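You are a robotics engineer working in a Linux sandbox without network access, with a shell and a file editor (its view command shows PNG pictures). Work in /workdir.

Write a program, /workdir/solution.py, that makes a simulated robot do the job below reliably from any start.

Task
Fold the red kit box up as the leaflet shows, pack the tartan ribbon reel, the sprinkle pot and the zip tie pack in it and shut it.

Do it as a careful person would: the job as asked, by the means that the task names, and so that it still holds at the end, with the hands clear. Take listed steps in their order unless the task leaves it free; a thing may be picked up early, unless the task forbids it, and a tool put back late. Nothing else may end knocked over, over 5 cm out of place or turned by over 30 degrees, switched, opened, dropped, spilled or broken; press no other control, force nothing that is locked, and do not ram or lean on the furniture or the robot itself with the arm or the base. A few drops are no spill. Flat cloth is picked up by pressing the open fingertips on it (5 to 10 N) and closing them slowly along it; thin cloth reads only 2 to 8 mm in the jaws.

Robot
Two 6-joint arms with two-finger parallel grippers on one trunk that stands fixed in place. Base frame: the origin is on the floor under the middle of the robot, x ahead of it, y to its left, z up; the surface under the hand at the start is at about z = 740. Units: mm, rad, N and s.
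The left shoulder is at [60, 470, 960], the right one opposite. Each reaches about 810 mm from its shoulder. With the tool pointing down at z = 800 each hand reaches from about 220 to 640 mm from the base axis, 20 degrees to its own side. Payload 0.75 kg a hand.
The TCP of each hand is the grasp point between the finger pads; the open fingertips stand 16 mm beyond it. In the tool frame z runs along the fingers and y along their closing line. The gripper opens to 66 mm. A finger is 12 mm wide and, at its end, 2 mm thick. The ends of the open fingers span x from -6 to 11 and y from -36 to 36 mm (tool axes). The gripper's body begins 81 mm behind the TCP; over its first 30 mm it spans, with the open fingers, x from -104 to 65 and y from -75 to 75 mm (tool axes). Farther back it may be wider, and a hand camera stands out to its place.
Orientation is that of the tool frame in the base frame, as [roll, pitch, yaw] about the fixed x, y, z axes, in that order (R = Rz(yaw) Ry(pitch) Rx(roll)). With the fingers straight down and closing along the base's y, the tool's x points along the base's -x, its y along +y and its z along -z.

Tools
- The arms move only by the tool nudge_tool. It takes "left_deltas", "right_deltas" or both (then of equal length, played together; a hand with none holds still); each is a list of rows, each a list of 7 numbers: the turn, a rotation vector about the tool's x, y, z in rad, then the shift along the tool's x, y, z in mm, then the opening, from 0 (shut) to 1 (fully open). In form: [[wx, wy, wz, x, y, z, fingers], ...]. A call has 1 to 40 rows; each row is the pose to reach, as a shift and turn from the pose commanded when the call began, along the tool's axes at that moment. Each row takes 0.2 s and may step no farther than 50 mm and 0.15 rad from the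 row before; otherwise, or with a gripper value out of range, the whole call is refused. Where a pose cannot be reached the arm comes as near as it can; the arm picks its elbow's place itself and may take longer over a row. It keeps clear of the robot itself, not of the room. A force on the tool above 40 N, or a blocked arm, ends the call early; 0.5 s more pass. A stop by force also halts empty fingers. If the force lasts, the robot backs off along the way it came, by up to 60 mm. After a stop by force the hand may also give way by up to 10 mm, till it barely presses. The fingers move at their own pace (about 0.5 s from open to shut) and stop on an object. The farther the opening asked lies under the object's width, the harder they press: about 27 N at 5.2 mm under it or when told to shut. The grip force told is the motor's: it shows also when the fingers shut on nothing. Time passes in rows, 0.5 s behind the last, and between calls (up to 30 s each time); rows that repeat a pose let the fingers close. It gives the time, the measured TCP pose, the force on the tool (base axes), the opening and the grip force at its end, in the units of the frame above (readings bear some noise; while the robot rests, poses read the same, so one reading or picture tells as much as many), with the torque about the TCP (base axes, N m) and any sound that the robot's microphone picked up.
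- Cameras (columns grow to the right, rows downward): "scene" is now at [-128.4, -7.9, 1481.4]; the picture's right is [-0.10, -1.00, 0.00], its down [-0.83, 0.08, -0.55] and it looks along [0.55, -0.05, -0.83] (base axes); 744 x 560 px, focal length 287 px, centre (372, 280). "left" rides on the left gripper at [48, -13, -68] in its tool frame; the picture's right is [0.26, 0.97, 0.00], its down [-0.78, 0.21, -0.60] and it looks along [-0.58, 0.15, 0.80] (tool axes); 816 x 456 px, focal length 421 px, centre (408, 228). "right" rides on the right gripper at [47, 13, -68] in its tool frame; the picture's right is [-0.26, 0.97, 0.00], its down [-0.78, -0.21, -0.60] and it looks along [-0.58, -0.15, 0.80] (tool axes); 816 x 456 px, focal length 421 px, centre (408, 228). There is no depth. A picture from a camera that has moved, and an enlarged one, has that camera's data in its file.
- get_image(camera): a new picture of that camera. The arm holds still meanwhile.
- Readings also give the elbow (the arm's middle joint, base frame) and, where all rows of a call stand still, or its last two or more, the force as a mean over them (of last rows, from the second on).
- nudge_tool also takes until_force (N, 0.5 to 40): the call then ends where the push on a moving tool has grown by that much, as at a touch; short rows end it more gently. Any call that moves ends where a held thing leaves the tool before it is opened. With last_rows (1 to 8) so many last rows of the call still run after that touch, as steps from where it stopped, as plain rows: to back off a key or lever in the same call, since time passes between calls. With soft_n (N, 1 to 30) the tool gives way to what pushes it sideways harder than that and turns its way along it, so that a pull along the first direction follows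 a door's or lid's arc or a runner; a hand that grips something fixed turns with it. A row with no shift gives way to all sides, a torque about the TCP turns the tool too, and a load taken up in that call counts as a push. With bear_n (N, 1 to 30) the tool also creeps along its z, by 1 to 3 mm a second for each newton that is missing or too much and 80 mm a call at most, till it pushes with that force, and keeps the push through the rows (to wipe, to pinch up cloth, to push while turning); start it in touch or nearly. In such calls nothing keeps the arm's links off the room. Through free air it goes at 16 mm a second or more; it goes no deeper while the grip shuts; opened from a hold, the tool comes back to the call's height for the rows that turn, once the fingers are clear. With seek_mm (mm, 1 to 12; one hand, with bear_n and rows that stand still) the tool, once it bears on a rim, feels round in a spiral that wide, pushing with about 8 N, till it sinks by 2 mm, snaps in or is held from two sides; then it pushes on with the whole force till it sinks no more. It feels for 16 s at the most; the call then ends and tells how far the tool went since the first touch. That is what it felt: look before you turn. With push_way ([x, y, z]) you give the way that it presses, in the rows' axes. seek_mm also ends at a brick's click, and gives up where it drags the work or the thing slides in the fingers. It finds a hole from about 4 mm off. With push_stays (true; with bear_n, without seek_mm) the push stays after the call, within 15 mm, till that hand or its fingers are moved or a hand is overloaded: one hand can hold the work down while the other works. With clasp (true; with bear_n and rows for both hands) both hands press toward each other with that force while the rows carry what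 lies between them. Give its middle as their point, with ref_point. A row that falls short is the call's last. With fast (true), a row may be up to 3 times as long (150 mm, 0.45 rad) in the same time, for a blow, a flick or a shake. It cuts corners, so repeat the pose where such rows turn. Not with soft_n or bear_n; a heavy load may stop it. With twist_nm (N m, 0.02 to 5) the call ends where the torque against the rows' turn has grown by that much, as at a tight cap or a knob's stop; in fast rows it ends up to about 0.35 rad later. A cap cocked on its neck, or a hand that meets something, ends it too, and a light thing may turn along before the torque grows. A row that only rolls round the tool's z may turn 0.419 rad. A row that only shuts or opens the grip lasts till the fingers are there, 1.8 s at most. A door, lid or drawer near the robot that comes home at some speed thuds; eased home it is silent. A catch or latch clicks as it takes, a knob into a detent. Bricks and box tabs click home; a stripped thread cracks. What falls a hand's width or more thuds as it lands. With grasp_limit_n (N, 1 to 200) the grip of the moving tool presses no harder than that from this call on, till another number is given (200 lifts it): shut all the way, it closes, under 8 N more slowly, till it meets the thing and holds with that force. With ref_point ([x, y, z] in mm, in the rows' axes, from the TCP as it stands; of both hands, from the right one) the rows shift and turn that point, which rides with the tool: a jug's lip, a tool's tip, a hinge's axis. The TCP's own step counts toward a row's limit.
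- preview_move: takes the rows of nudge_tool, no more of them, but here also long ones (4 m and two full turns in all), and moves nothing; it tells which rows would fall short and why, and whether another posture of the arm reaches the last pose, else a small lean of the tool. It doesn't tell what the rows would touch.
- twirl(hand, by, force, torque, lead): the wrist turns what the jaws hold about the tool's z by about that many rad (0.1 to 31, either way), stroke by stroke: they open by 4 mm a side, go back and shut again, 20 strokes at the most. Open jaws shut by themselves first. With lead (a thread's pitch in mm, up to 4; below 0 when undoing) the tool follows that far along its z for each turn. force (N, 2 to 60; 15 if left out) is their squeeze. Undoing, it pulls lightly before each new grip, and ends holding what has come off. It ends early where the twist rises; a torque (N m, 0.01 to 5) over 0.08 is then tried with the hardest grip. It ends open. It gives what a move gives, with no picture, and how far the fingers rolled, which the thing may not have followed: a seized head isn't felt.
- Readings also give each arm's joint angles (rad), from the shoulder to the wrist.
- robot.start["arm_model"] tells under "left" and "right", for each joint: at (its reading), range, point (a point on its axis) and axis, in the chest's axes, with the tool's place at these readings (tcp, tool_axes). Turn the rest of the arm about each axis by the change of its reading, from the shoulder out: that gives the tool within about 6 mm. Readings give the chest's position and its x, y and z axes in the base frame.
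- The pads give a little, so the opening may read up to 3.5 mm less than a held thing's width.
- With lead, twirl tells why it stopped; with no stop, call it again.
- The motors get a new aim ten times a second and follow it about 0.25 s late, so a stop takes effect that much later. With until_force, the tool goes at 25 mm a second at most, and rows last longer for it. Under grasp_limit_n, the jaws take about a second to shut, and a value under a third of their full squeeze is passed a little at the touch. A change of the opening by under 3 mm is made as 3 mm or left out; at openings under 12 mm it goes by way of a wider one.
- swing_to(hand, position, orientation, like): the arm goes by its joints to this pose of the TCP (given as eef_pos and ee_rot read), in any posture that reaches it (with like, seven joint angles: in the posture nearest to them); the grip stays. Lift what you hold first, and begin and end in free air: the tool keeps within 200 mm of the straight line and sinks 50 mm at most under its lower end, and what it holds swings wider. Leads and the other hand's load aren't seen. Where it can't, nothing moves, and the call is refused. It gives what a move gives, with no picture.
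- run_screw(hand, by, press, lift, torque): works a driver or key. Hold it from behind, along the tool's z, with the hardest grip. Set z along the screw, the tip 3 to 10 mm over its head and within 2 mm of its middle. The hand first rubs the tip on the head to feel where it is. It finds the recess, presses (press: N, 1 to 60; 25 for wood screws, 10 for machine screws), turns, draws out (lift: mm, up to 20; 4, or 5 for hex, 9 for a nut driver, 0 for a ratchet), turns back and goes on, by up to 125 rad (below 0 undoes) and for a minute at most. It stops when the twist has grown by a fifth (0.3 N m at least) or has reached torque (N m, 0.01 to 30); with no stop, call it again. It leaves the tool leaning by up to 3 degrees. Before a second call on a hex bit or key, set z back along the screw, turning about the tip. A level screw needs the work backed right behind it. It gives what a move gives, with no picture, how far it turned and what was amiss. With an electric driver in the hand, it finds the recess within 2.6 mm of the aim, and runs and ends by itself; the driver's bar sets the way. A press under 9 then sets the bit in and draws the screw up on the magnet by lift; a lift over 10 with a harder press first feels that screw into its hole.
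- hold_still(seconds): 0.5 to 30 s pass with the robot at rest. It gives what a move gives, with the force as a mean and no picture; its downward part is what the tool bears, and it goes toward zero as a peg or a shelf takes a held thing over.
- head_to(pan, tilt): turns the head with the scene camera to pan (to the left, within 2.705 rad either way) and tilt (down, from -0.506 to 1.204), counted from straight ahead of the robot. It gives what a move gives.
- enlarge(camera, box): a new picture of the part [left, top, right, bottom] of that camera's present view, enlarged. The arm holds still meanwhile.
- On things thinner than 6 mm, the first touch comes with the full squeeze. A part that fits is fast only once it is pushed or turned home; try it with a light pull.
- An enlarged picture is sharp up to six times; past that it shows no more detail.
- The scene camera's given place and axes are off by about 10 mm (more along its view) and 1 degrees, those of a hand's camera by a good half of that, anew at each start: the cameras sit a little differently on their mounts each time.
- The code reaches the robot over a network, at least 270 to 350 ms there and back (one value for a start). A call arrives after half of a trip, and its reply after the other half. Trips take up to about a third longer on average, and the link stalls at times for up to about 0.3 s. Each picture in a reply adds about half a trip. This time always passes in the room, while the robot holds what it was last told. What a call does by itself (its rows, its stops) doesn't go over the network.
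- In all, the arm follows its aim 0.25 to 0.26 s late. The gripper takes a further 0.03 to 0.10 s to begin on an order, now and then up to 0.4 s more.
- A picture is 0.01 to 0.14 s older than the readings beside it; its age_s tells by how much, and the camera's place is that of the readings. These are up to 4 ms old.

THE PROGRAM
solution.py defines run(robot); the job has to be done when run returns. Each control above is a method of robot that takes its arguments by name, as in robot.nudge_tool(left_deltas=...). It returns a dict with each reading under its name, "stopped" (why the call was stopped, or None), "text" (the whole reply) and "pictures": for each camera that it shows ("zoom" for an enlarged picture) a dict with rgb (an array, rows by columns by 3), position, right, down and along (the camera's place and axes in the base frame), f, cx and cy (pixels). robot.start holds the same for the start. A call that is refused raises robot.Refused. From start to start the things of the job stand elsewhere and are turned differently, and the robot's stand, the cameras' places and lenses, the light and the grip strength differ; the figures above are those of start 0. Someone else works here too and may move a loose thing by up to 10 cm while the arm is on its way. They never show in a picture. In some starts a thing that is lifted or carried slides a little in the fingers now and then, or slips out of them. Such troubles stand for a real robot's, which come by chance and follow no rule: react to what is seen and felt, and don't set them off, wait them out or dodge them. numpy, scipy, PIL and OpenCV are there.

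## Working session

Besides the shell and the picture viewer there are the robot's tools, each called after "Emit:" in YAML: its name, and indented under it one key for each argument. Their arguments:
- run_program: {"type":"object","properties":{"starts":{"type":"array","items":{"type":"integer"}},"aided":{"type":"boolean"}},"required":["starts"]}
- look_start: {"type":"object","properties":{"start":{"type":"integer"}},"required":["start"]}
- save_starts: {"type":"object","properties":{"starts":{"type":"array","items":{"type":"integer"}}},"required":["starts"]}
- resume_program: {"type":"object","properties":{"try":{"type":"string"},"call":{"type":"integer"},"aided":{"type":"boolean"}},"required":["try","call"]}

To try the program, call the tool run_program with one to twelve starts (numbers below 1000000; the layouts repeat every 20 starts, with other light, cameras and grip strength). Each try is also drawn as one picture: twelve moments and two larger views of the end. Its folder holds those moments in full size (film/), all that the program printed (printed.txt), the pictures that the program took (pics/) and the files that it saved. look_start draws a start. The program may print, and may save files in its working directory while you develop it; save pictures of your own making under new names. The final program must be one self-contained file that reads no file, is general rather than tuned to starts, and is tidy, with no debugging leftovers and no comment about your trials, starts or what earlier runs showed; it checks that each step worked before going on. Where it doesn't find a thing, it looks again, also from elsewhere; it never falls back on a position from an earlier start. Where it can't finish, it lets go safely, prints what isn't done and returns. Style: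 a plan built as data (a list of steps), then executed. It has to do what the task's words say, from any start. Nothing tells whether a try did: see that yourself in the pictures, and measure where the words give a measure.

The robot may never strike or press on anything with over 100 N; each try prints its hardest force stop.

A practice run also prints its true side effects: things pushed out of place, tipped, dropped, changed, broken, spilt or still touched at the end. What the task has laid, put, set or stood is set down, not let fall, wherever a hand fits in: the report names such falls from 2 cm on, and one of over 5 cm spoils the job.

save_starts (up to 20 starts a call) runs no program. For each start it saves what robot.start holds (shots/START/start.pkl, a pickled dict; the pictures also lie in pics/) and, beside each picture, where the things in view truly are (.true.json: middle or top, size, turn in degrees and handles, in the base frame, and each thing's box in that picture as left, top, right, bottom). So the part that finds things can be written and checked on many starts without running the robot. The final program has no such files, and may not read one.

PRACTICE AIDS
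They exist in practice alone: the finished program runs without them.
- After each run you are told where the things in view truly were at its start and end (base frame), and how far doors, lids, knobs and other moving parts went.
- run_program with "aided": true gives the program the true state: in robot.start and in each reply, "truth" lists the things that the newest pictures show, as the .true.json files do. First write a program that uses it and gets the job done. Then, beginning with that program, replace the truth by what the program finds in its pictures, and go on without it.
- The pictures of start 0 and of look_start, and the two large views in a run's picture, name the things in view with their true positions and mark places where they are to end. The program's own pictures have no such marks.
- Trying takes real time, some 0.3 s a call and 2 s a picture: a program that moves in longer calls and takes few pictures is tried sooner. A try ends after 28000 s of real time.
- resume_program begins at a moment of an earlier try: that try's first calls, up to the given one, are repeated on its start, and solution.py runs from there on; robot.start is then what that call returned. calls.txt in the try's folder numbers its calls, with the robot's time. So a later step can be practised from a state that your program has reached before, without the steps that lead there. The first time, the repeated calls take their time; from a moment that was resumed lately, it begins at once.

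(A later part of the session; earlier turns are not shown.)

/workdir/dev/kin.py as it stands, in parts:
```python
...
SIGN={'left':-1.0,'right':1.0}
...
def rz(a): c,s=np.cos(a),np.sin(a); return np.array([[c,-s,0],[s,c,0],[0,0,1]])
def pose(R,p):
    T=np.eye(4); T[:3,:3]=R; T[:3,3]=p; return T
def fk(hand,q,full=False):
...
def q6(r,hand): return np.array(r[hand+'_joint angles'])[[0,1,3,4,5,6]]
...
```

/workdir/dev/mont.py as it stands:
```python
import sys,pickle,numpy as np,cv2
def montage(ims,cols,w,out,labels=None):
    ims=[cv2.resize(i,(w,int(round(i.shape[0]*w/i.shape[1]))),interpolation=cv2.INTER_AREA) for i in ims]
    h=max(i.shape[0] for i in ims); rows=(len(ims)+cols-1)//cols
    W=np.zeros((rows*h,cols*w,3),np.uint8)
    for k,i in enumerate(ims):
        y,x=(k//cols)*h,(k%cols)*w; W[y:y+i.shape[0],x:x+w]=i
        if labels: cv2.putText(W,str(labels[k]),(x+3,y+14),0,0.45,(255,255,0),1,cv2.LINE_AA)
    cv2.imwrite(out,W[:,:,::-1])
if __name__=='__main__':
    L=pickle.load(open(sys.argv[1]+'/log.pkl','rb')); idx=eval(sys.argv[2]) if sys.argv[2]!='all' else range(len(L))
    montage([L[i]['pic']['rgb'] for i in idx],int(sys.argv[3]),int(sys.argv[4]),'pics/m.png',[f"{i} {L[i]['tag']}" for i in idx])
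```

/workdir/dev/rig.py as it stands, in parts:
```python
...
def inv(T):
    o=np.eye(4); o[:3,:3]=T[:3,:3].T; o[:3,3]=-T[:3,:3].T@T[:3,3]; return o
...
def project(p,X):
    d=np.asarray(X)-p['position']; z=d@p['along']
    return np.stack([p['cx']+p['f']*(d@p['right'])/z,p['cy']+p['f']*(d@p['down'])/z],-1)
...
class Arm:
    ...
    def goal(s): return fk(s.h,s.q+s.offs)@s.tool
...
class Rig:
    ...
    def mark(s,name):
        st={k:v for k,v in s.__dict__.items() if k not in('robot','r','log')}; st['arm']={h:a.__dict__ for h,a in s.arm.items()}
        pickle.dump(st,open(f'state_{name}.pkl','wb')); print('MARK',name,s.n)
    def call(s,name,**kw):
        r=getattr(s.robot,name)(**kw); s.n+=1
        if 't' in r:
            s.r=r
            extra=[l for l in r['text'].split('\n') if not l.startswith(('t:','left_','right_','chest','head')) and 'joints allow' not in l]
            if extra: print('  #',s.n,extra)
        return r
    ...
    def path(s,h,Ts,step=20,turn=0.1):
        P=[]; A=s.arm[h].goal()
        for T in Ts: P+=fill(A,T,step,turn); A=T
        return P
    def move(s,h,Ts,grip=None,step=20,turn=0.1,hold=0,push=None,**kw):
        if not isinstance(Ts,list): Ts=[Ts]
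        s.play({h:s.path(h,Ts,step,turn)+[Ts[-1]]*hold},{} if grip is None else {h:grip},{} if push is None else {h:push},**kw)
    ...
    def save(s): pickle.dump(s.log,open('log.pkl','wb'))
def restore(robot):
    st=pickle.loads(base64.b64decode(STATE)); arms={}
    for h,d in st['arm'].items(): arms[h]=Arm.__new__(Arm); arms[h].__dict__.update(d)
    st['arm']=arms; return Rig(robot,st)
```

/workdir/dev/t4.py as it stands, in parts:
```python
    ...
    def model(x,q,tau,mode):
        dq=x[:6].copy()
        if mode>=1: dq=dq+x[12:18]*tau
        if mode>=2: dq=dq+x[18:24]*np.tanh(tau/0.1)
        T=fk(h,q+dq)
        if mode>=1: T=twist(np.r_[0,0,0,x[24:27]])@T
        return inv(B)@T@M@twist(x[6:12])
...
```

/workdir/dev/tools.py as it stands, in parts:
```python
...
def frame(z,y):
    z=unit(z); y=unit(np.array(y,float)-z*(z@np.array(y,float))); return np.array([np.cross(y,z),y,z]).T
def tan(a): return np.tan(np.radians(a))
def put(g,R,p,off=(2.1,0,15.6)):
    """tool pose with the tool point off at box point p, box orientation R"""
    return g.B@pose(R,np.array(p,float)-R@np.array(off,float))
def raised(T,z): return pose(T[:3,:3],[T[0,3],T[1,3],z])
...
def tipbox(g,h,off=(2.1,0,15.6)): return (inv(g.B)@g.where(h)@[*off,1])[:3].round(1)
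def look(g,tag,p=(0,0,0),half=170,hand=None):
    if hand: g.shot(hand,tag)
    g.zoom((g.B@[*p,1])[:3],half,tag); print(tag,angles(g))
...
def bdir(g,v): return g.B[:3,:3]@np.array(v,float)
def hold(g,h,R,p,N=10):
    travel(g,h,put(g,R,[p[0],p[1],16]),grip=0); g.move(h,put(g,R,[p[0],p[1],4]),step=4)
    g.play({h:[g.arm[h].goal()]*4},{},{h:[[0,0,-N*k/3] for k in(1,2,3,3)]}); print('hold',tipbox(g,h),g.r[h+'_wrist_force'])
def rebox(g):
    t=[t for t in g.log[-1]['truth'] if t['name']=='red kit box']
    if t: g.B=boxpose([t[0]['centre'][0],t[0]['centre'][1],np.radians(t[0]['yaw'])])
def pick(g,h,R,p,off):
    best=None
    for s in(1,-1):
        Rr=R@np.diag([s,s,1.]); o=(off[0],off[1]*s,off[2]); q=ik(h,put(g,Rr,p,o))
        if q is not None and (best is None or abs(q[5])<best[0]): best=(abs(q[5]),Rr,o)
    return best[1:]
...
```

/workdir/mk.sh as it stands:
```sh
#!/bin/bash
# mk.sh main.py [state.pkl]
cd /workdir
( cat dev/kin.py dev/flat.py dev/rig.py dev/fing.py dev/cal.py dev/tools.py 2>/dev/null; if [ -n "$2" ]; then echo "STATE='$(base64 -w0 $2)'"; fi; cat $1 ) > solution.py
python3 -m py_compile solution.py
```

```bash
cd /workdir && cat >> dev/tools.py <<'E'
def under(c,u,L,a,th,d):
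    """fingertip place that holds a panel (hinge c, flat direction u, length L) at angle a from below"""
    u=np.array(u,float); up=np.array([0,0,1.]); a=np.radians(a); t=np.radians(th+6)
    e=np.cos(a)*u+np.sin(a)*up; n=np.sin(a)*u-np.cos(a)*up; f=-np.sin(t)*u-np.cos(t)*up
    return np.array(c,float)+L*e+1.5*n+d*(f if a+t<np.pi/2 else -e)
E
cat > dev/e11.py <<'E'
def run(robot):
    g=restore(robot)
    try:
        h='right'; y=70; c=[-96.4,y,1.5]; u=[-1,0,0]
        look(g,'start'); rebox(g)
        def rep(tag):
            w=g.r[h+'_opening']/2; print(tag,tipbox(g,h,(2.1,np.sign(off[1])*w,15.6)),g.r[h+'_opening'],g.r[h+'_grasp_force'],g.r[h+'_wrist_force'],end=' '); look(g,tag)
        th=10
        R,off=pick(g,h,frame([tan(th),0,-1],[1,0,0]),[-150,y,0],(2.1,-30,15.6))
        g.move(h,[put(g,R,p,off) for p in ([-110,y,45],[-152,y,35],[-152,y,3])],grip=60/66,step=10,push=[0,0,0],hold=1); rep('beside')
        a0=15
        for a in (30,45,60,90,110,130,150):
            g.move(h,[put(g,R,under(c,u,50.2,b,th,12),off) for b in np.arange(a0,a+1,5)],step=5,hold=2,push=bdir(g,[3,0,0])); rep(f'{a}')
            a0=a
            if a>=60:
                a0=max(20,a-45)
                g.move(h,[put(g,R,under(c,u,50.2,b,th,12),off) for b in np.arange(a,a0-1,-5)],step=8,hold=2,push=[0,0,0]); rep(f'{a} off')
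        g.call('hold_still',seconds=25); look(g,'later')
        g.mark('side')
    finally: g.save()
E
./mk.sh dev/e11.py runs/021_start14/state_side.pkl
```

```text
(no output)
```

Emit:
resume_program:
  try: "021_start14"
  call: 105
  aided: true

```text
start 14: the program ran to its end; ended at 298 s after 29 calls; force stops 0; side effects: kit box is still touched; kit box left side is still touched; picture: runs/022_start14/film.png
truly, at the start (base frame, mm): red kit box middle [374.0, -83.0, 741.0], turned -180.0 degrees; tartan ribbon reel middle [309.0, 228.0, 756.0], turned -92.0 degrees; red kit box inside top [374.0, -85.0, 743.0], turned -180.0 degrees; sprinkle pot middle [394.0, 225.0, 757.0], turned -92.0 degrees; zip tie pack middle [479.0, 222.0, 754.0], turned -92.0 degrees; towel middle [480.0, 433.0, 761.0], its own corners [[614.0, 447.0, 742.0], [541.0, 495.0, 741.0], [345.0, 369.0, 763.0], [471.0, 448.0, 783.0]], 21% lying open; trims tray middle [399.0, 225.0, 746.0], turned -92.0 degrees; red kit box front wall middle [373.0, 44.0, 741.0], turned to -0.0 degrees (shut 90.0, open 0.0); red kit box right side middle [252.0, -84.0, 741.0], turned to 0.0 degrees (shut 90.0, open 0.0); red kit box wall top middle [373.0, 73.0, 741.0], turned to -0.0 degrees (shut 90.0, open 0.0); red kit box right front ear middle [251.0, 44.0, 741.0], turned to -0.0 degrees (shut 90.0, open 0.0); red kit box left side middle [496.0, -83.0, 741.0], turned to 0.0 degrees (shut 90.0, open 0.0); red kit box inner wall middle [373.0, 101.0, 741.0], turned to 0.0 degrees (shut 90.0, open 0.0); red kit box back wall middle [375.0, -211.0, 741.0], turned to -0.0 degrees (shut 90.0, open 0.0); red kit box left front ear middle [495.0, 45.0, 741.0],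 turned to -0.0 degrees (shut 90.0, open 0.0); red kit box right back ear middle [253.0, -211.0, 741.0], turned to 0.0 degrees (shut 90.0, open 0.0)
truly, at the end (base frame, mm): red kit box middle [367.0, -86.0, 741.0], turned 179.0 degrees; tartan ribbon reel middle [309.0, 228.0, 756.0], turned -92.0 degrees; red kit box inside top [367.0, -88.0, 743.0], turned 179.0 degrees; zip tie pack middle [479.0, 222.0, 754.0], turned -92.0 degrees; red kit box left back ear middle [459.0, -214.0, 767.0], turned to 0.0 degrees (shut 90.0, open 0.0); red kit box left side middle [461.0, -87.0, 767.0], turned to 95.4 degrees (shut 90.0, open 0.0); red kit box right side middle [245.0, -84.0, 742.0], turned to 0.0 degrees (shut 90.0, open 0.0); red kit box right back ear middle [243.0, -211.0, 742.0], turned to 0.0 degrees (shut 90.0, open 0.0); red kit box back wall middle [365.0, -213.0, 741.0], turned to 0.0 degrees (shut 90.0, open 0.0); red kit box left lid wing middle [476.0, -340.0, 742.0], turned to 0.0 degrees (shut 90.0, open 0.0); red kit box lid middle [364.0, -335.0, 742.0], turned to -0.0 degrees (shut 90.0, open 0.0); red kit box right lid wing middle [251.0, -337.0, 742.0], turned to 0.0 degrees (shut 90.0, open 0.0); red kit box front wall middle [369.0, 41.0, 742.0], turned to 0.0 degrees (shut 90.0, open 0.0); red kit box right front ear middle [247.0, 43.0, 742.0], turned to -0.0 degrees (shut 90.0, open 0.0); red kit box left front ear middle [463.0, 40.0, 767.0], turned to 0.0 degrees (shut 90.0, open 0.0); red kit box wall top middle [369.0, 70.0, 742.0], turned to -0.0 degrees (shut 90.0, open 0.0)
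truly, parts that move: red kit box front wall turns from 90 (shut) to 0 (open) degrees: -0 at the start, -0 to -0 on the way, 0 at the end; red kit box right side turns from 90 (shut) to 0 (open) degrees: 0 at the start, 0 to 0 on the way, 0 at the end; red kit box wall top turns from 90 (shut) to 0 (open) degrees: -0 at the start, -0 to -0 on the way, -0 at the end; red kit box right front ear turns from 90 (shut) to 0 (open) degrees: -0 at the start, -0 to -0 on the way, -0 at the end; red kit box left side turns from 90 (shut) to 0 (open) degrees: 0 at the start, 0 to 114.1 on the way, 95.4 at the end; red kit box inner wall turns from 90 (shut) to 0 (open) degrees: 0 at the start, 0 to 0 on the way, -0 at the end; red kit box back wall turns from 90 (shut) to 0 (open) degrees: -0 at the start, -0 to -0 on the way, 0 at the end; red kit box left front ear turns from 90 (shut) to 0 (open) degrees: -0 at the start, -0 to -0 on the way, 0 at the end
start {'box': (367.0, -85.0, 741.0, 180.0, 0), 'left side': 15.0}
beside [-150.7   72.3   -0.8] 59.8 0.0 [-4.4, -2.8, 3.4] beside {'box': (367.0, -85.0, 741.0, 180.0, 0), 'left side': 15.0}
30 [-136.    67.7   15.4] 60.8 2.6 [11.1, 6.2, -5.5] 30 {'box': (367.0, -85.0, 741.0, 180.0, 0), 'left side': 34.9}
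45 [-129.4   67.9   23.4] 60.8 2.2 [18.4, 10.8, -6.6] 45 {'box': (367.0, -85.0, 741.0, 179.0, 0), 'left side': 46.5}
60 [-119.9   68.1   31.2] 60.6 2.4 [17.0, 10.9, -6.1] 60 {'box': (367.0, -85.0, 741.0, 179.0, 0), 'left side': 60.2}
60 off [-142.2   70.2    4.3] 60.0 0.1 [-12.5, -8.5, 3.4] 60 off {'box': (367.0, -85.0, 741.0, 179.0, 0), 'left side': 29.6}
90 [-99.2  70.8  36.8] 60.8 2.4 [17.1, 10.1, -7.5] 90 {'box': (367.0, -86.0, 741.0, 179.0, 0), 'left side': 87.9}
90 off [-130.2   71.2   23.6] 60.0 0.1 [-12.6, -8.9, 1.7] 90 off {'box': (367.0, -86.0, 741.0, 179.0, 0), 'left side': 45.5}
110 [-87.5  71.3  38.3] 60.8 2.0 [16.8, 9.0, -4.5] 110 {'box': (367.0, -86.0, 741.0, 179.0, 0), 'left side': 105.3}
110 off [-116.8   71.4   33.8] 60.2 0.2 [-8.5, -6.9, 1.4] 110 off {'box': (367.0, -86.0, 741.0, 179.0, 0), 'left side': 65.1}
130 [-84.2  73.1  38.8] 60.5 2.2 [23.1, 7.7, -0.7] 130 {'box': (367.0, -86.0, 741.0, 179.0, 0), 'left side': 109.5}
130 off [-103.9   72.9   38.8] 60.2 0.2 [-9.6, -8.3, 0.5] 130 off {'box': (367.0, -86.0, 741.0, 179.0, 0), 'left side': 80.7}
150 [-80.9  75.8  37.2] 60.3 1.2 [20.8, 1.2, 9.1] 150 {'box': (367.0, -86.0, 741.0, 179.0, 0), 'left side': 114.1}
150 off [-92.5  73.8  39.1] 60.3 0.7 [-8.8, -8.2, 2.7] 150 off {'box': (367.0, -86.0, 741.0, 179.0, 0), 'left side': 97.0}
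later {'box': (367.0, -86.0, 741.0, 179.0, 0), 'left side': 95.4}
MARK side 134
```

```bash
cd /workdir && cat > dev/e11.py <<'E'
def run(robot):
    g=restore(robot)
    try:
        h='right'; y=60; c=[-96.4,y,1.5]; u=[-1,0,0]
        def rep(tag):
            w=g.r[h+'_opening']/2; print(tag,tipbox(g,h,(2.1,np.sign(off[1])*w,15.6)),g.r[h+'_opening'],g.r[h+'_grasp_force'],g.r[h+'_wrist_force'],end=' '); look(g,tag)
        th=10
        R,off=pick(g,h,frame([tan(th),0,-1],[1,0,0]),[-150,y,0],(2.1,-30,15.6))
        g.move(h,[put(g,R,under(c,u,50.2,b,th,12),off) for b in (80,60,40)],step=8,hold=2,push=[0,0,0]); rep('free')
        g.move('left',raised(g.arm['left'].goal(),790),push=[0,0,0])
        hold(g,'left',frame([-tan(15),tan(35),-1],[0.5,1,0])@rz(np.pi*0),[50,-60],20) if 0 else hold(g,'left',(inv(g.B)@g.arm['left'].goal())[:3,:3],[60,-50],20)
        a0=40
        for a,wait in ((120,0),(120,20),(135,0),(150,0),(165,0)):
            g.move(h,[put(g,R,under(c,u,50.2,b,th,12),off) for b in np.arange(a0,a+1,5)],step=5,hold=2,push=bdir(g,[4*np.sin(np.radians(a)),0,4*np.cos(np.radians(a))])); rep(f'{a}')
            if wait: g.call('hold_still',seconds=wait); rep('waited')
            a0=50
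            g.move(h,[put(g,R,under(c,u,50.2,b,th,12),off) for b in np.arange(a,a0-1,-10)],step=8,hold=2,push=[0,0,0]); rep(f'{a} off')
        g.call('hold_still',seconds=25); look(g,'later')
        g.mark('side')
    finally: g.save()
E
./mk.sh dev/e11.py runs/022_start14/state_side.pkl
```

```text
(no output)
```

Emit:
resume_program:
  try: "022_start14"
  call: 134
  aided: true

```text
start 14: the program ran to its end; ended at 406 s after 30 calls; force stops 0; side effects: kit box is still touched; picture: runs/023_start14/film.png
truly, at the start (base frame, mm): red kit box middle [374.0, -83.0, 741.0], turned -180.0 degrees; tartan ribbon reel middle [309.0, 228.0, 756.0], turned -92.0 degrees; red kit box inside top [374.0, -85.0, 743.0], turned -180.0 degrees; sprinkle pot middle [394.0, 225.0, 757.0], turned -92.0 degrees; zip tie pack middle [479.0, 222.0, 754.0], turned -92.0 degrees; towel middle [480.0, 433.0, 761.0], its own corners [[614.0, 447.0, 742.0], [541.0, 495.0, 741.0], [345.0, 369.0, 763.0], [471.0, 448.0, 783.0]], 21% lying open; trims tray middle [399.0, 225.0, 746.0], turned -92.0 degrees; red kit box front wall middle [373.0, 44.0, 741.0], turned to -0.0 degrees (shut 90.0, open 0.0); red kit box right side middle [252.0, -84.0, 741.0], turned to 0.0 degrees (shut 90.0, open 0.0); red kit box wall top middle [373.0, 73.0, 741.0], turned to -0.0 degrees (shut 90.0, open 0.0); red kit box right front ear middle [251.0, 44.0, 741.0], turned to -0.0 degrees (shut 90.0, open 0.0); red kit box left side middle [496.0, -83.0, 741.0], turned to 0.0 degrees (shut 90.0, open 0.0); red kit box inner wall middle [373.0, 101.0, 741.0], turned to 0.0 degrees (shut 90.0, open 0.0); red kit box back wall middle [375.0, -211.0, 741.0], turned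 to -0.0 degrees (shut 90.0, open 0.0); red kit box left front ear middle [495.0, 45.0, 741.0], turned to -0.0 degrees (shut 90.0, open 0.0); red kit box right back ear middle [253.0, -211.0, 741.0], turned to 0.0 degrees (shut 90.0, open 0.0)
truly, at the end (base frame, mm): red kit box middle [365.0, -83.0, 741.0], turned 177.0 degrees; tartan ribbon reel middle [309.0, 228.0, 756.0], turned -92.0 degrees; red kit box inside top [365.0, -85.0, 743.0], turned 177.0 degrees; sprinkle pot middle [394.0, 225.0, 757.0], turned -92.0 degrees; zip tie pack middle [479.0, 222.0, 754.0], turned -92.0 degrees; red kit box left side middle [465.0, -88.0, 767.0], turned to 81.4 degrees (shut 90.0, open 0.0); red kit box left back ear middle [460.0, -215.0, 766.0], turned to -3.7 degrees (shut 90.0, open 0.0); red kit box right side middle [243.0, -77.0, 742.0], turned to 0.0 degrees (shut 90.0, open 0.0); red kit box front wall middle [371.0, 44.0, 742.0], turned to 0.0 degrees (shut 90.0, open 0.0); red kit box right front ear middle [250.0, 50.0, 742.0], turned to -0.0 degrees (shut 90.0, open 0.0); red kit box wall top middle [373.0, 73.0, 742.0], turned to -0.0 degrees (shut 90.0, open 0.0); red kit box back wall middle [358.0, -210.0, 741.0], turned to 0.0 degrees (shut 90.0, open 0.0); red kit box inner wall middle [374.0, 101.0, 742.0], turned to -0.0 degrees (shut 90.0, open 0.0); red kit box left front ear middle [473.0, 39.0, 766.0], turned to -3.7 degrees (shut 90.0, open 0.0); red kit box right back ear middle [237.0, -204.0, 742.0], turned to 0.0 degrees (shut 90.0, open 0.0); red kit box left lid wing middle [464.0, -341.0, 742.0], turned to 0.0 degrees (shut 90.0, open 0.0)
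truly, parts that move: red kit box front wall turns from 90 (shut) to 0 (open) degrees: -0 at the start, -0 to -0 on the way, 0 at the end; red kit box right side turns from 90 (shut) to 0 (open) degrees: 0 at the start, 0 to 0 on the way, 0 at the end; red kit box wall top turns from 90 (shut) to 0 (open) degrees: -0 at the start, -0 to -0 on the way, -0 at the end; red kit box right front ear turns from 90 (shut) to 0 (open) degrees: -0 at the start, -0 to -0 on the way, -0 at the end; red kit box left side turns from 90 (shut) to 0 (open) degrees: 0 at the start, 0 to 142.3 on the way, 81.4 at the end; red kit box inner wall turns from 90 (shut) to 0 (open) degrees: 0 at the start, 0 to 0 on the way, -0 at the end; red kit box back wall turns from 90 (shut) to 0 (open) degrees: -0 at the start, -0 to -0 on the way, 0 at the end; red kit box left front ear turns from 90 (shut) to 0 (open) degrees: -0 at the start, -16 to -0 on the way, -3.7 at the end
free [-132.8   60.4   20. ] 60.0 0.0 [-13.5, -9.6, 1.7] free {'box': (367.0, -86.0, 741.0, 179.0, 0), 'left side': 65.0}
hold [ 56.3 -49.1   5.7] [2.7, -1.3, 18.3]
120 [-79.5  61.6  34.3] 60.6 2.0 [15.3, 8.6, -4.3] 120 {'box': (367.0, -82.0, 741.0, 178.0, 0), 'left side': 116.8}
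120 off [-127.2   60.4   26.8] 60.0 0.0 [-13.3, -8.9, 1.7] 120 off {'box': (367.0, -82.0, 741.0, 178.0, 0), 'left side': 67.0}
120 [-79.8  60.9  34.7] 60.6 2.4 [14.0, 8.1, -2.5] 120 {'box': (367.0, -83.0, 741.0, 178.0, 0), 'left side': 115.9}
waited [-77.9  60.4  37.2] 60.5 2.1 [5.2, 1.7, -3.2] waited {'box': (366.0, -83.0, 741.0, 178.0, 0), 'left side': 114.7}
120 off [-127.3   59.5   26.9] 60.0 0.1 [-12.0, -8.5, 2.0] 120 off {'box': (366.0, -83.0, 741.0, 178.0, 0), 'left side': 67.9}
135 [-72.4  60.6  30.9] 60.6 1.9 [14.0, 7.9, -2.4] 135 {'box': (365.0, -83.0, 741.0, 177.0, 0), 'left side': 124.8}
135 off [-123.1   60.6   28.7] 60.0 0.0 [-12.0, -8.2, 1.5] 135 off {'box': (365.0, -83.0, 741.0, 177.0, 0), 'left side': 71.2}
150 [-67.2  60.2  26.1] 60.2 0.8 [11.5, 5.5, 5.4] 150 {'box': (365.0, -83.0, 741.0, 177.0, 0), 'left side': 135.8, 'left back ear': -2.6, 'left front ear': -2.6}
150 off [-127.1   60.4   27.7] 60.0 0.1 [-12.8, -9.1, 0.4] 150 off {'box': (365.0, -83.0, 741.0, 177.0, 0), 'left side': 76.6, 'left back ear': -1.2, 'left front ear': -1.2}
165 [-67.   59.1  21.5] 60.0 0.1 [2.2, -1.7, 15.2] 165 {'box': (365.0, -83.0, 741.0, 177.0, 0), 'left side': 142.3, 'left back ear': -15.9, 'left front ear': -16.0}
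165 off [-124.    61.1   29.1] 60.0 0.1 [-12.7, -8.8, 0.8] 165 off {'box': (365.0, -83.0, 741.0, 177.0, 0), 'left side': 81.4, 'left back ear': -3.7, 'left front ear': -3.7}
later {'box': (365.0, -83.0, 741.0, 177.0, 0), 'left side': 81.4, 'left back ear': -3.7, 'left front ear': -3.7}
MARK side 164
```

```bash
cd /workdir
python3 - <<'E'
import json,glob,numpy as np
for s in range(20):
    T={}
    for c in('scene','left','right'):
        for t in json.load(open(f'shots/{s}/pics/000_{c}.true.json'))['things']: T[t['name']]=t
    b=T.get('red kit box'); tr=T.get('trims tray'); l=T.get('leaflet')
    f=lambda t:(f"({t['centre'][0]:.0f},{t['centre'][1]:.0f}) {t['yaw']%360:.0f}" if t else '-')
    o=[n for n in T if not n.startswith('red kit') and n not in('trims tray','leaflet','tartan ribbon reel','sprinkle pot','zip tie pack')]
    print(s,'box',f(b),'| tray',f(tr),'| leaf',f(l),l and l.get('size'),[(n,T[n]['centre'][:2]) for n in o])
E
```

```text
0 box (321,-69) 160 | tray (515,258) 91 | leaf - None [('towel', [430.0, 433.0])]
1 box (410,-230) 165 | tray (416,136) 272 | leaf - None [('towel', [480.0, 333.0])]
2 box (318,-115) 197 | tray (460,251) 93 | leaf - None [('towel', [430.0, 433.0])]
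3 box (358,-177) 163 | tray (402,147) 269 | leaf - None []
4 box (290,-155) 166 | tray (417,180) 96 | leaf (622,-226) 277 [420.0, 193.0, 265.0] [('towel', [430.0, 383.0])]
5 box (429,-118) 186 | tray (417,196) 277 | leaf - None [('towel', [530.0, 384.0])]
6 box (360,-143) 159 | tray (414,167) 264 | leaf - None [('towel', [430.0, 383.0])]
7 box (400,-136) 180 | tray (383,240) 276 | leaf - None [('towel', [480.0, 433.0])]
8 box (327,-245) 183 | tray (419,92) 100 | leaf - None [('towel', [430.0, 283.0])]
9 box (407,-102) 212 | tray (415,201) 263 | leaf - None [('towel', [530.0, 383.0])]
10 box (380,-127) 177 | tray (394,258) 268 | leaf - None [('towel', [480.0, 433.0])]
11 box (304,-124) 161 | tray (381,188) 264 | leaf - None [('towel', [430.0, 383.0])]
12 box (331,-275) 170 | tray (463,92) 268 | leaf - None []
13 box (331,-87) 160 | tray (393,222) 271 | leaf - None []
14 box (374,-83) 180 | tray (399,225) 268 | leaf - None [('towel', [480.0, 433.0])]
15 box (375,-118) 195 | tray (390,196) 265 | leaf - None [('towel', [430.0, 383.0])]
16 box (358,-45) 155 | tray (486,281) 82 | leaf - None [('towel', [480.0, 483.0])]
17 box (292,-130) 151 | tray (424,185) 89 | leaf - None [('towel', [430.0, 383.0])]
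18 box (416,-93) 151 | tray (391,297) 278 | leaf - None [('towel', [480.0, 483.0])]
19 box (439,-287) 179 | tray (465,77) 273 | leaf (707,-277) 270 [420.0, 193.0, 265.0] []
```

View /workdir/pics/all0.png

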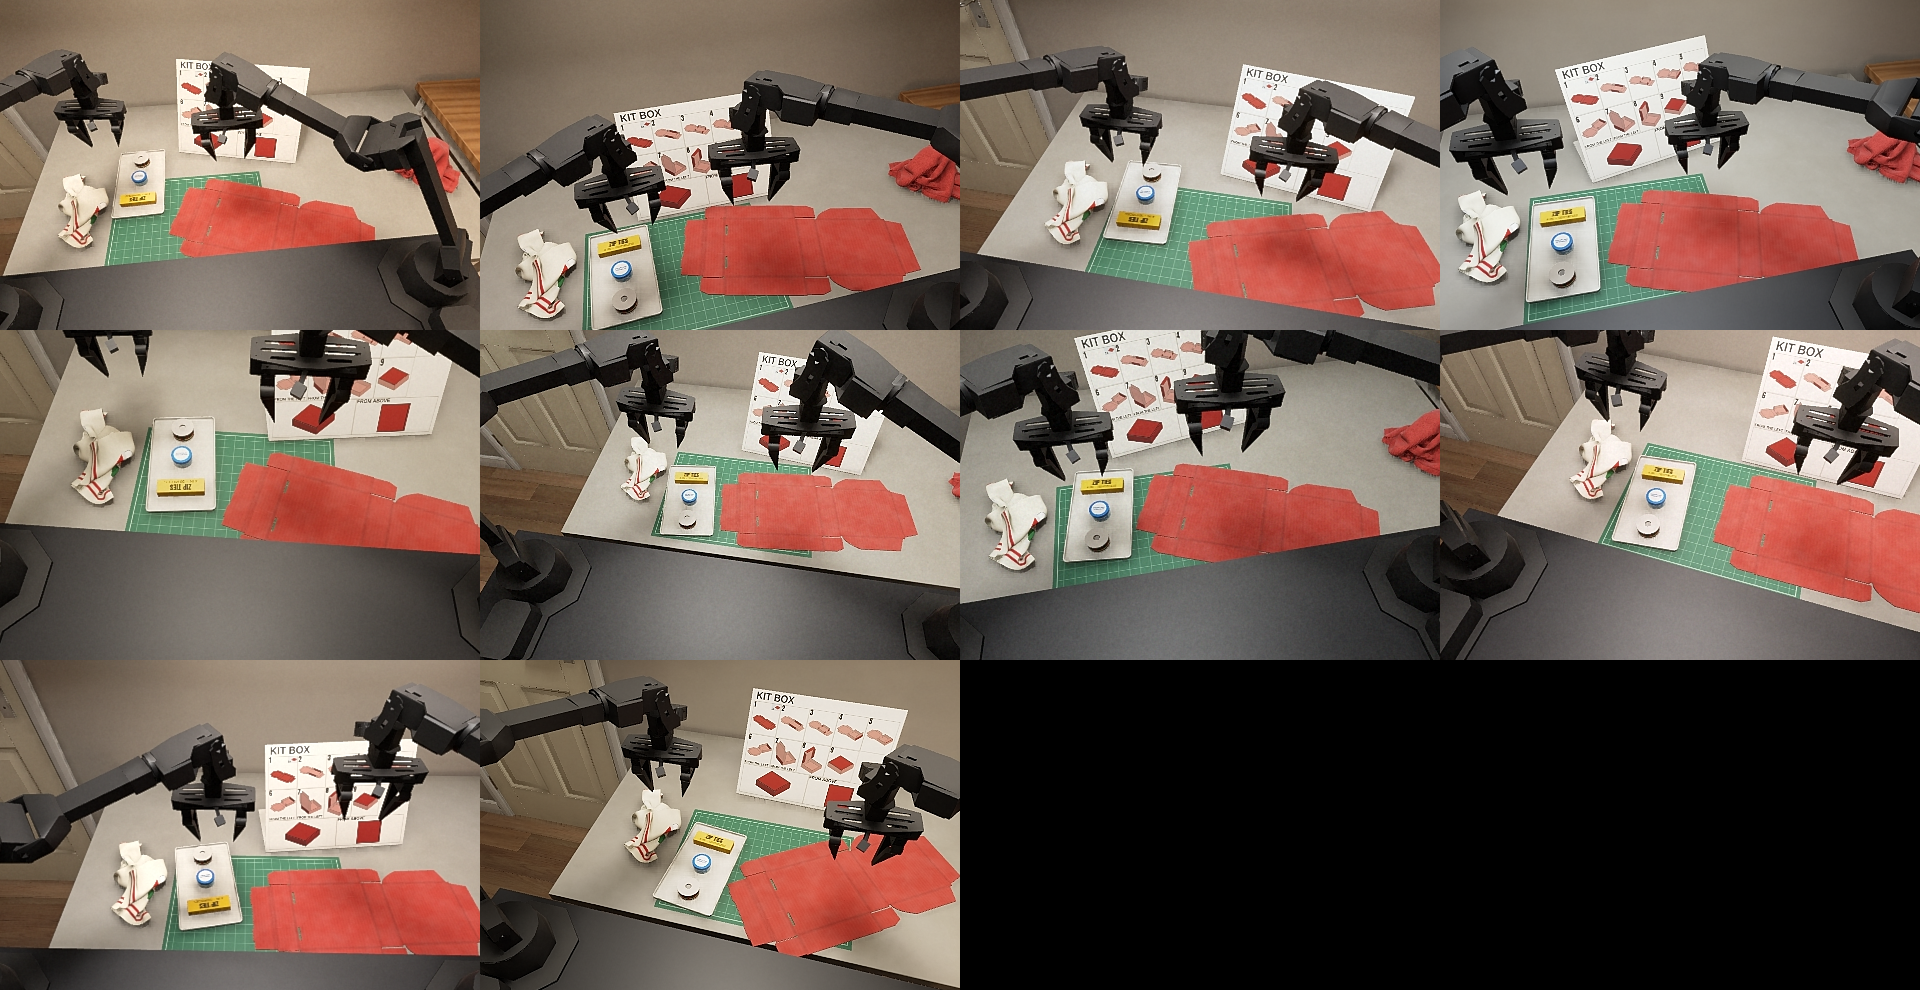

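```bash
cd /workdir && cat > dev/top.py <<'E'
import pickle,numpy as np,cv2,sys
sys.path.insert(0,'dev')
from mont import montage
ims=[]
for s in range(20):
    p=pickle.load(open(f'shots/{s}/start.pkl','rb'))['pictures']['scene']
    X,Y=np.meshgrid(np.arange(700,100,-2.),np.arange(400,-760,-2.),indexing='ij')
    d=np.stack([X,Y,np.full_like(X,740)],-1)-p['position']; z=d@p['along']
    u=p['cx']+p['f']*(d@p['right'])/z; v=p['cy']+p['f']*(d@p['down'])/z
    im=cv2.remap(p['rgb'],(u-.5).astype('f4'),(v-.5).astype('f4'),cv2.INTER_LINEAR)
    for x in(200,300,400,500,600): cv2.line(im,(0,(700-x)//2),(600,(700-x)//2),(0,255,255) if x==500 else (0,120,255),1)
    for y in(200,0,-200,-400,-600): cv2.line(im,((400-y)//2,0),((400-y)//2,300),(0,255,255) if y==0 else (0,120,255),1)
    ims.append(im)
montage(ims,4,480,'pics/m.png',list(range(20)))
E
python3 dev/top.py
```

```text
(no output)
```

View /workdir/pics/m.png

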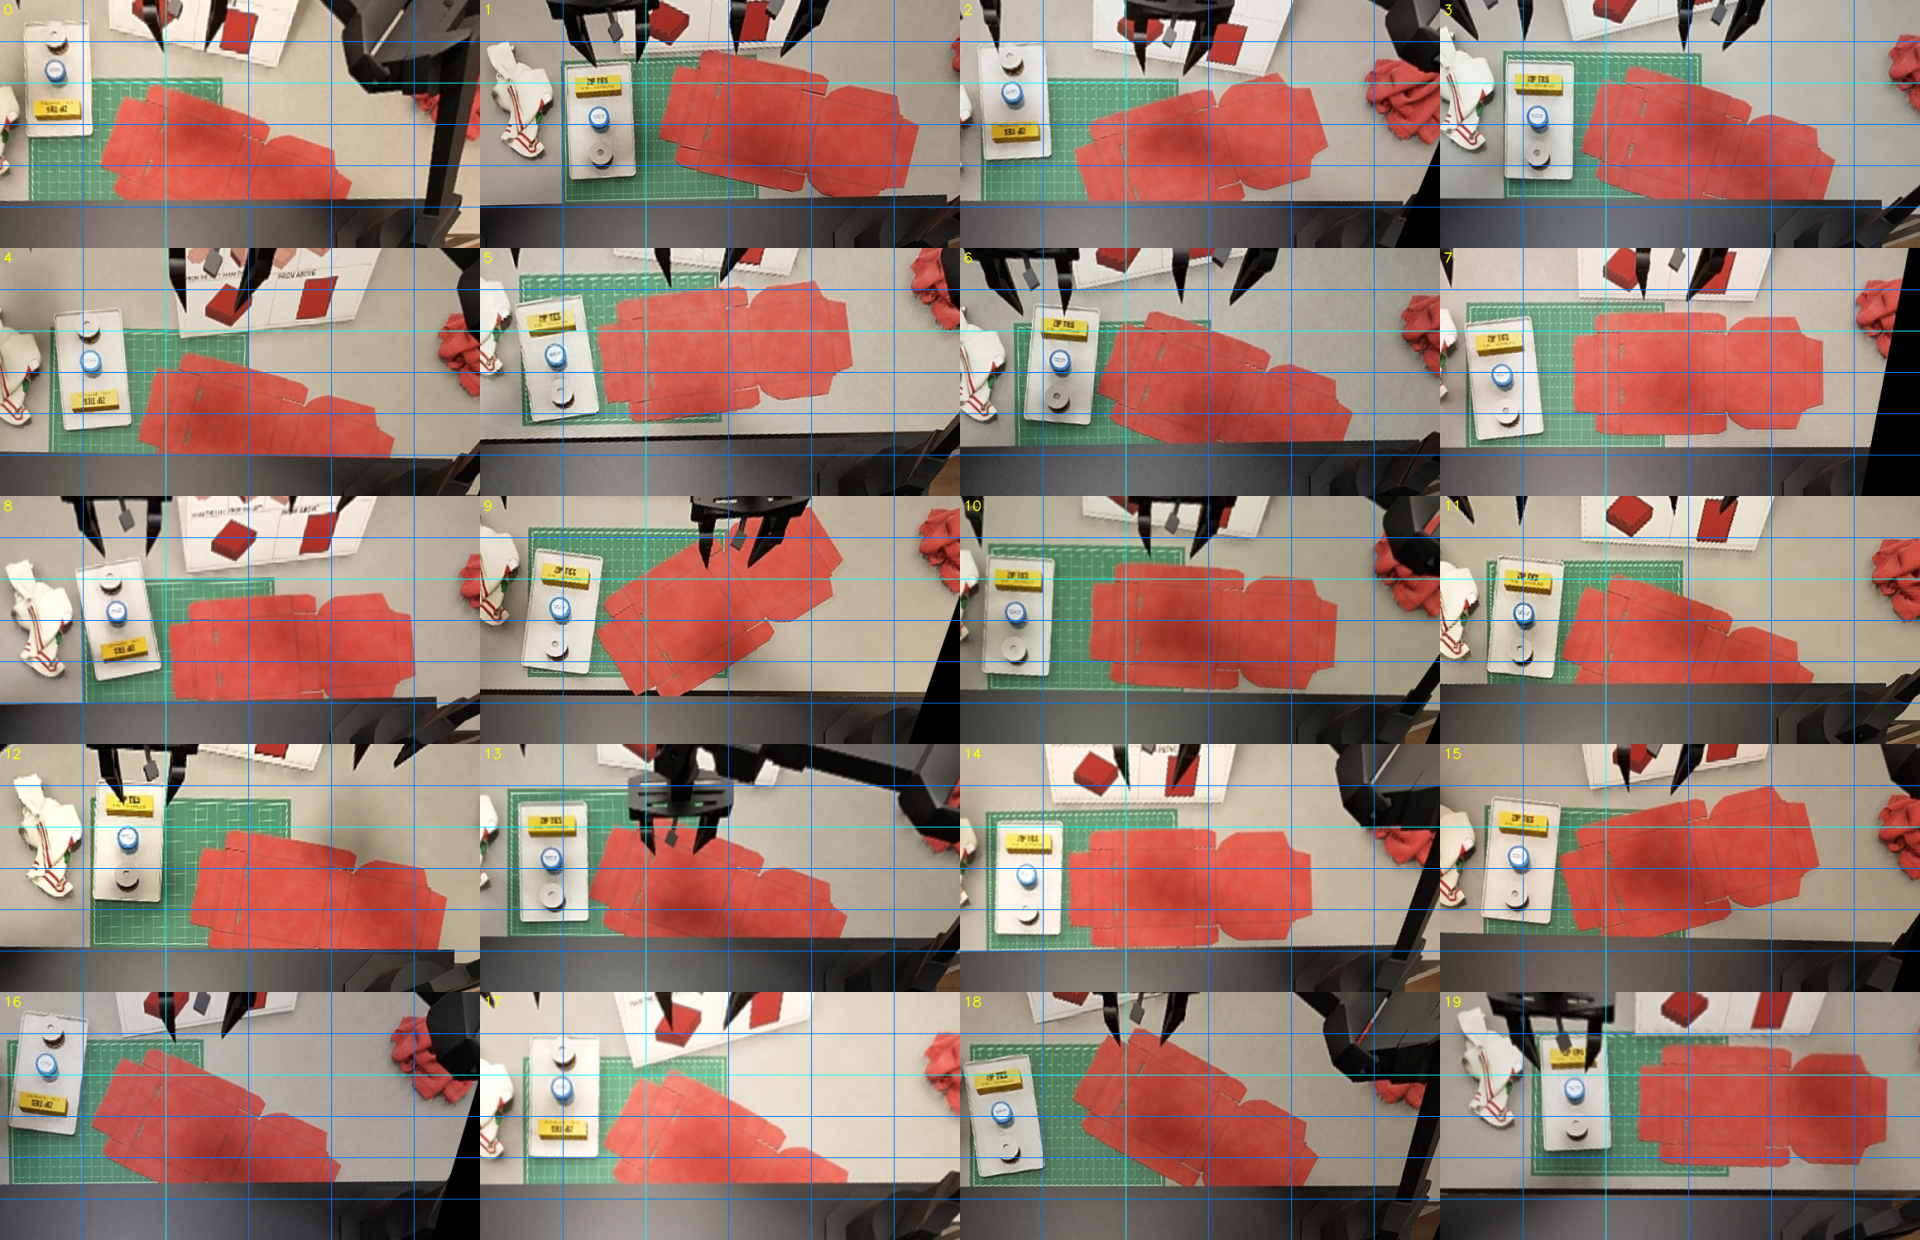

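```bash
cd /workdir && cat > dev/model.py <<'E'
UP=np.array([0,0,1.])
def both(half): return half+[(-x,y) for x,y in half[::-1]]
PANELS={'base':(None,(0,0),(0,1),both([(96.4,-101.7),(96.4,101.7)])),
 'front wall':('base',(0,-101.7),(0,-1),both([(97.5,-152.6),(97.5,-101.7)])),
 'wall top':('front wall',(0,-152.6),(0,-1),both([(93,-159.5),(93,-152.6)])),
 'inner wall':('wall top',(0,-159.5),(0,-1),both([(90.3,-207.5),(93,-159.5)])),
 'back wall':('base',(0,101.7),(0,1),both([(96,101.7),(96,152.7)])),
 'lid':('back wall',(0,152.7),(0,1),both([(92,152.7),(92,346)])),
 'lid flap':('lid',(0,346),(0,1),both([(86.5,346),(75.5,389)]))}
for name,s in(('right',1),('left',-1)):
    flip=lambda P:[(s*x,y) for x,y in P][::s]
    PANELS[name+' side']=('base',(s*96.4,0),(s,0),flip([(96.4,-98.3),(146.6,-98.3),(146.6,98.3),(96.4,98.3)]))
    PANELS[name+' front ear']=(name+' side',(s*121,-98.3),(0,-1),flip([(99.4,-157.3),(134.5,-157.3),(144.3,-138),(144.3,-98.3),(99.4,-98.3)]))
    PANELS[name+' back ear']=(name+' side',(s*121,98.3),(0,1),flip([(99.4,98.3),(144.5,98.3),(144.5,137),(135,156.3),(99.4,156.3)]))
    PANELS[name+' lid wing']=('lid',(s*92,250),(s,0),flip([(92,158.5),(100,160),(109,166),(117.5,176),(126,189.5),(134.5,206),(134.5,322.5),(92,338.5)]))
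def turn(axis,deg): return Rot.from_rotvec(np.radians(deg)*np.array(axis,float)).as_matrix()
def frames(A):
    """Pose of each panel in the box frame, for hinge angles A in degrees."""
    F={}
    for name,(parent,c,u,_) in PANELS.items():
        if parent is None: F[name]=np.eye(4); continue
        R=turn(np.cross([*u,0],UP),A[name]); c=np.array([*c,1.5]); F[name]=F[parent]@pose(R,c-R@c)
    return F
def apply(T,P): return np.asarray(P,float)@T[:3,:3].T+T[:3,3]
FLAT={n:0.0 for n in PANELS if n!='base'}
def box_distance(P,lo,hi):
    d=np.maximum(np.array(lo)-P,P-np.array(hi)); return np.linalg.norm(np.maximum(d,0),axis=-1)+np.minimum(d.max(-1),0)
def hand_points(h,w):
    """Outline points of the hand in the tool frame; the first 16 are near the fingertips."""
    P=[(x,s*(w/2+y),15.6-d) for d in(0,10,22,36,50,66,86) for s in(1,-1) for x in(-2.84-.365*min(d,70),7.06+.194*d) for y in(.1*d,1.75+.46*min(d,62))]
    P+=[(x,y,z) for x in(-25,25) for y in np.linspace(-75,75,7) for z in(-76,-102)]
    P+=[(x,13*SIGN[h]+y,z) for x,z in((38,-62),(65,-82),(60,-110)) for y in(-22,22)]
    P+=[(x,y,z) for x in(-104,-65) for y in(-30,30) for z in(-90,-135)]
    return np.array(P,float)
def arm_spheres(h,q,w):
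    T,o,_=fk(h,q,True)
    S=[(0,s*(w/2+y),z,r) for s in(1,-1) for y,z,r in((2,8,8),(7,-12,14),(13,-35,21),(17,-60,27))]
    S+=[(0,y,-88,28) for y in(-55,-28,0,28,55)]+[(48,13*SIGN[h],-84,30),(-48,0,-112,32),(-80,0,-112,32),(0,0,-125,42),(0,0,-165,42),(0,0,-205,48)]
    S=np.array(S,float); fore=o[3]+np.array([.15,.35,.55,.75,1])[:,None]*(o[2]-o[3])
    return np.r_[np.c_[apply(T,S[:,:3]),S[:,3]],np.c_[fore,[45]*5]]
def sphere_gap(A,B):
    return (np.linalg.norm(A[:,None,:3]-B[None,:,:3],axis=-1)-A[:,None,3]-B[None,:,3]).min()
E
cat > dev/show.py <<'E'
import sys,pickle
exec(open('dev/kin.py').read()); exec(open('dev/flat.py').read()); exec(open('dev/rig.py').read()); exec(open('dev/model.py').read())
from mont import montage
L=pickle.load(open(sys.argv[1]+'/log.pkl','rb')); ims=[]
for i in eval(sys.argv[2]):
    l=L[i]; p=l['pic']; im=cv2.resize(p['rgb'],None,fx=1.3,fy=1.3); 
    for h in SIGN:
        q=q6(l['r'],h); w=l['r'][h+'_opening']
        for u in project(p,apply(fk(h,q),hand_points(h,w)))*1.3: cv2.circle(im,(int(u[0]),int(u[1])),2,(255,255,0),-1)
        for s in arm_spheres(h,q,w):
            u=project(p,s[:3])*1.3; cv2.circle(im,(int(u[0]),int(u[1])),int(1.3*s[3]*p['f']/((s[:3]-p['position'])@p['along'])),(0,255,255),1)
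    ims.append(im)
montage(ims,2,960,'pics/m.png')
E
PYTHONPATH=dev python3 dev/show.py runs/022_start14 "[10,12]"
```

```text
Traceback (most recent call last):
  File "/workdir/dev/show.py", line 2, in <module>
    exec(open('dev/kin.py').read()); exec(open('dev/flat.py').read()); exec(open('dev/rig.py').read()); exec(open('dev/model.py').read())
                                     ~~~~^^^^^^^^^^^^^^^^^^^^^^^^^^^^
  File "<string>", line 1, in <module>
ModuleNotFoundError: No module named 'cv2'
```

View /workdir/pics/m.png

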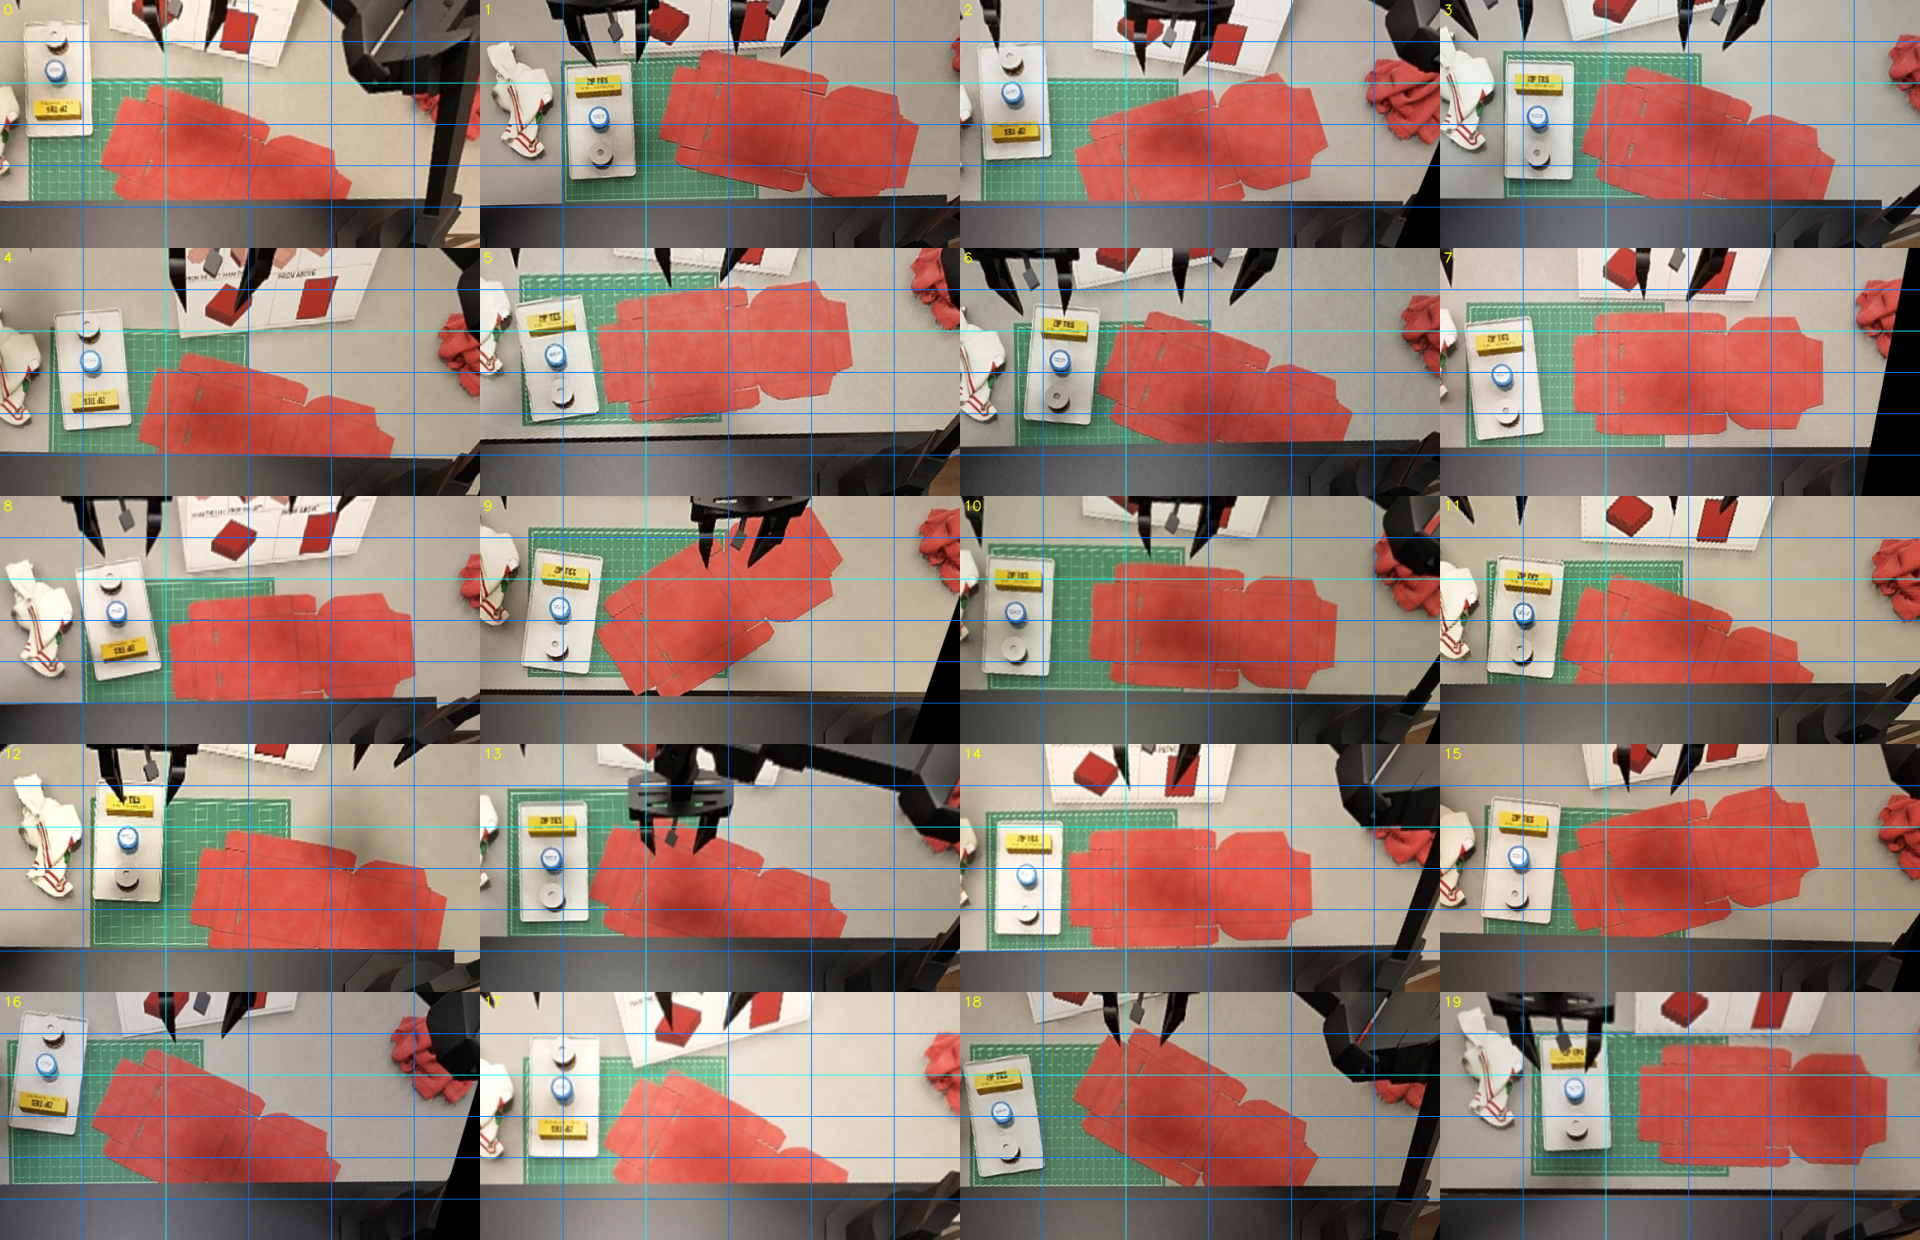

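```bash
cd /workdir && python3 dev/show.py runs/022_start14 "[10,12]" && echo ok
```

```text
ok
```

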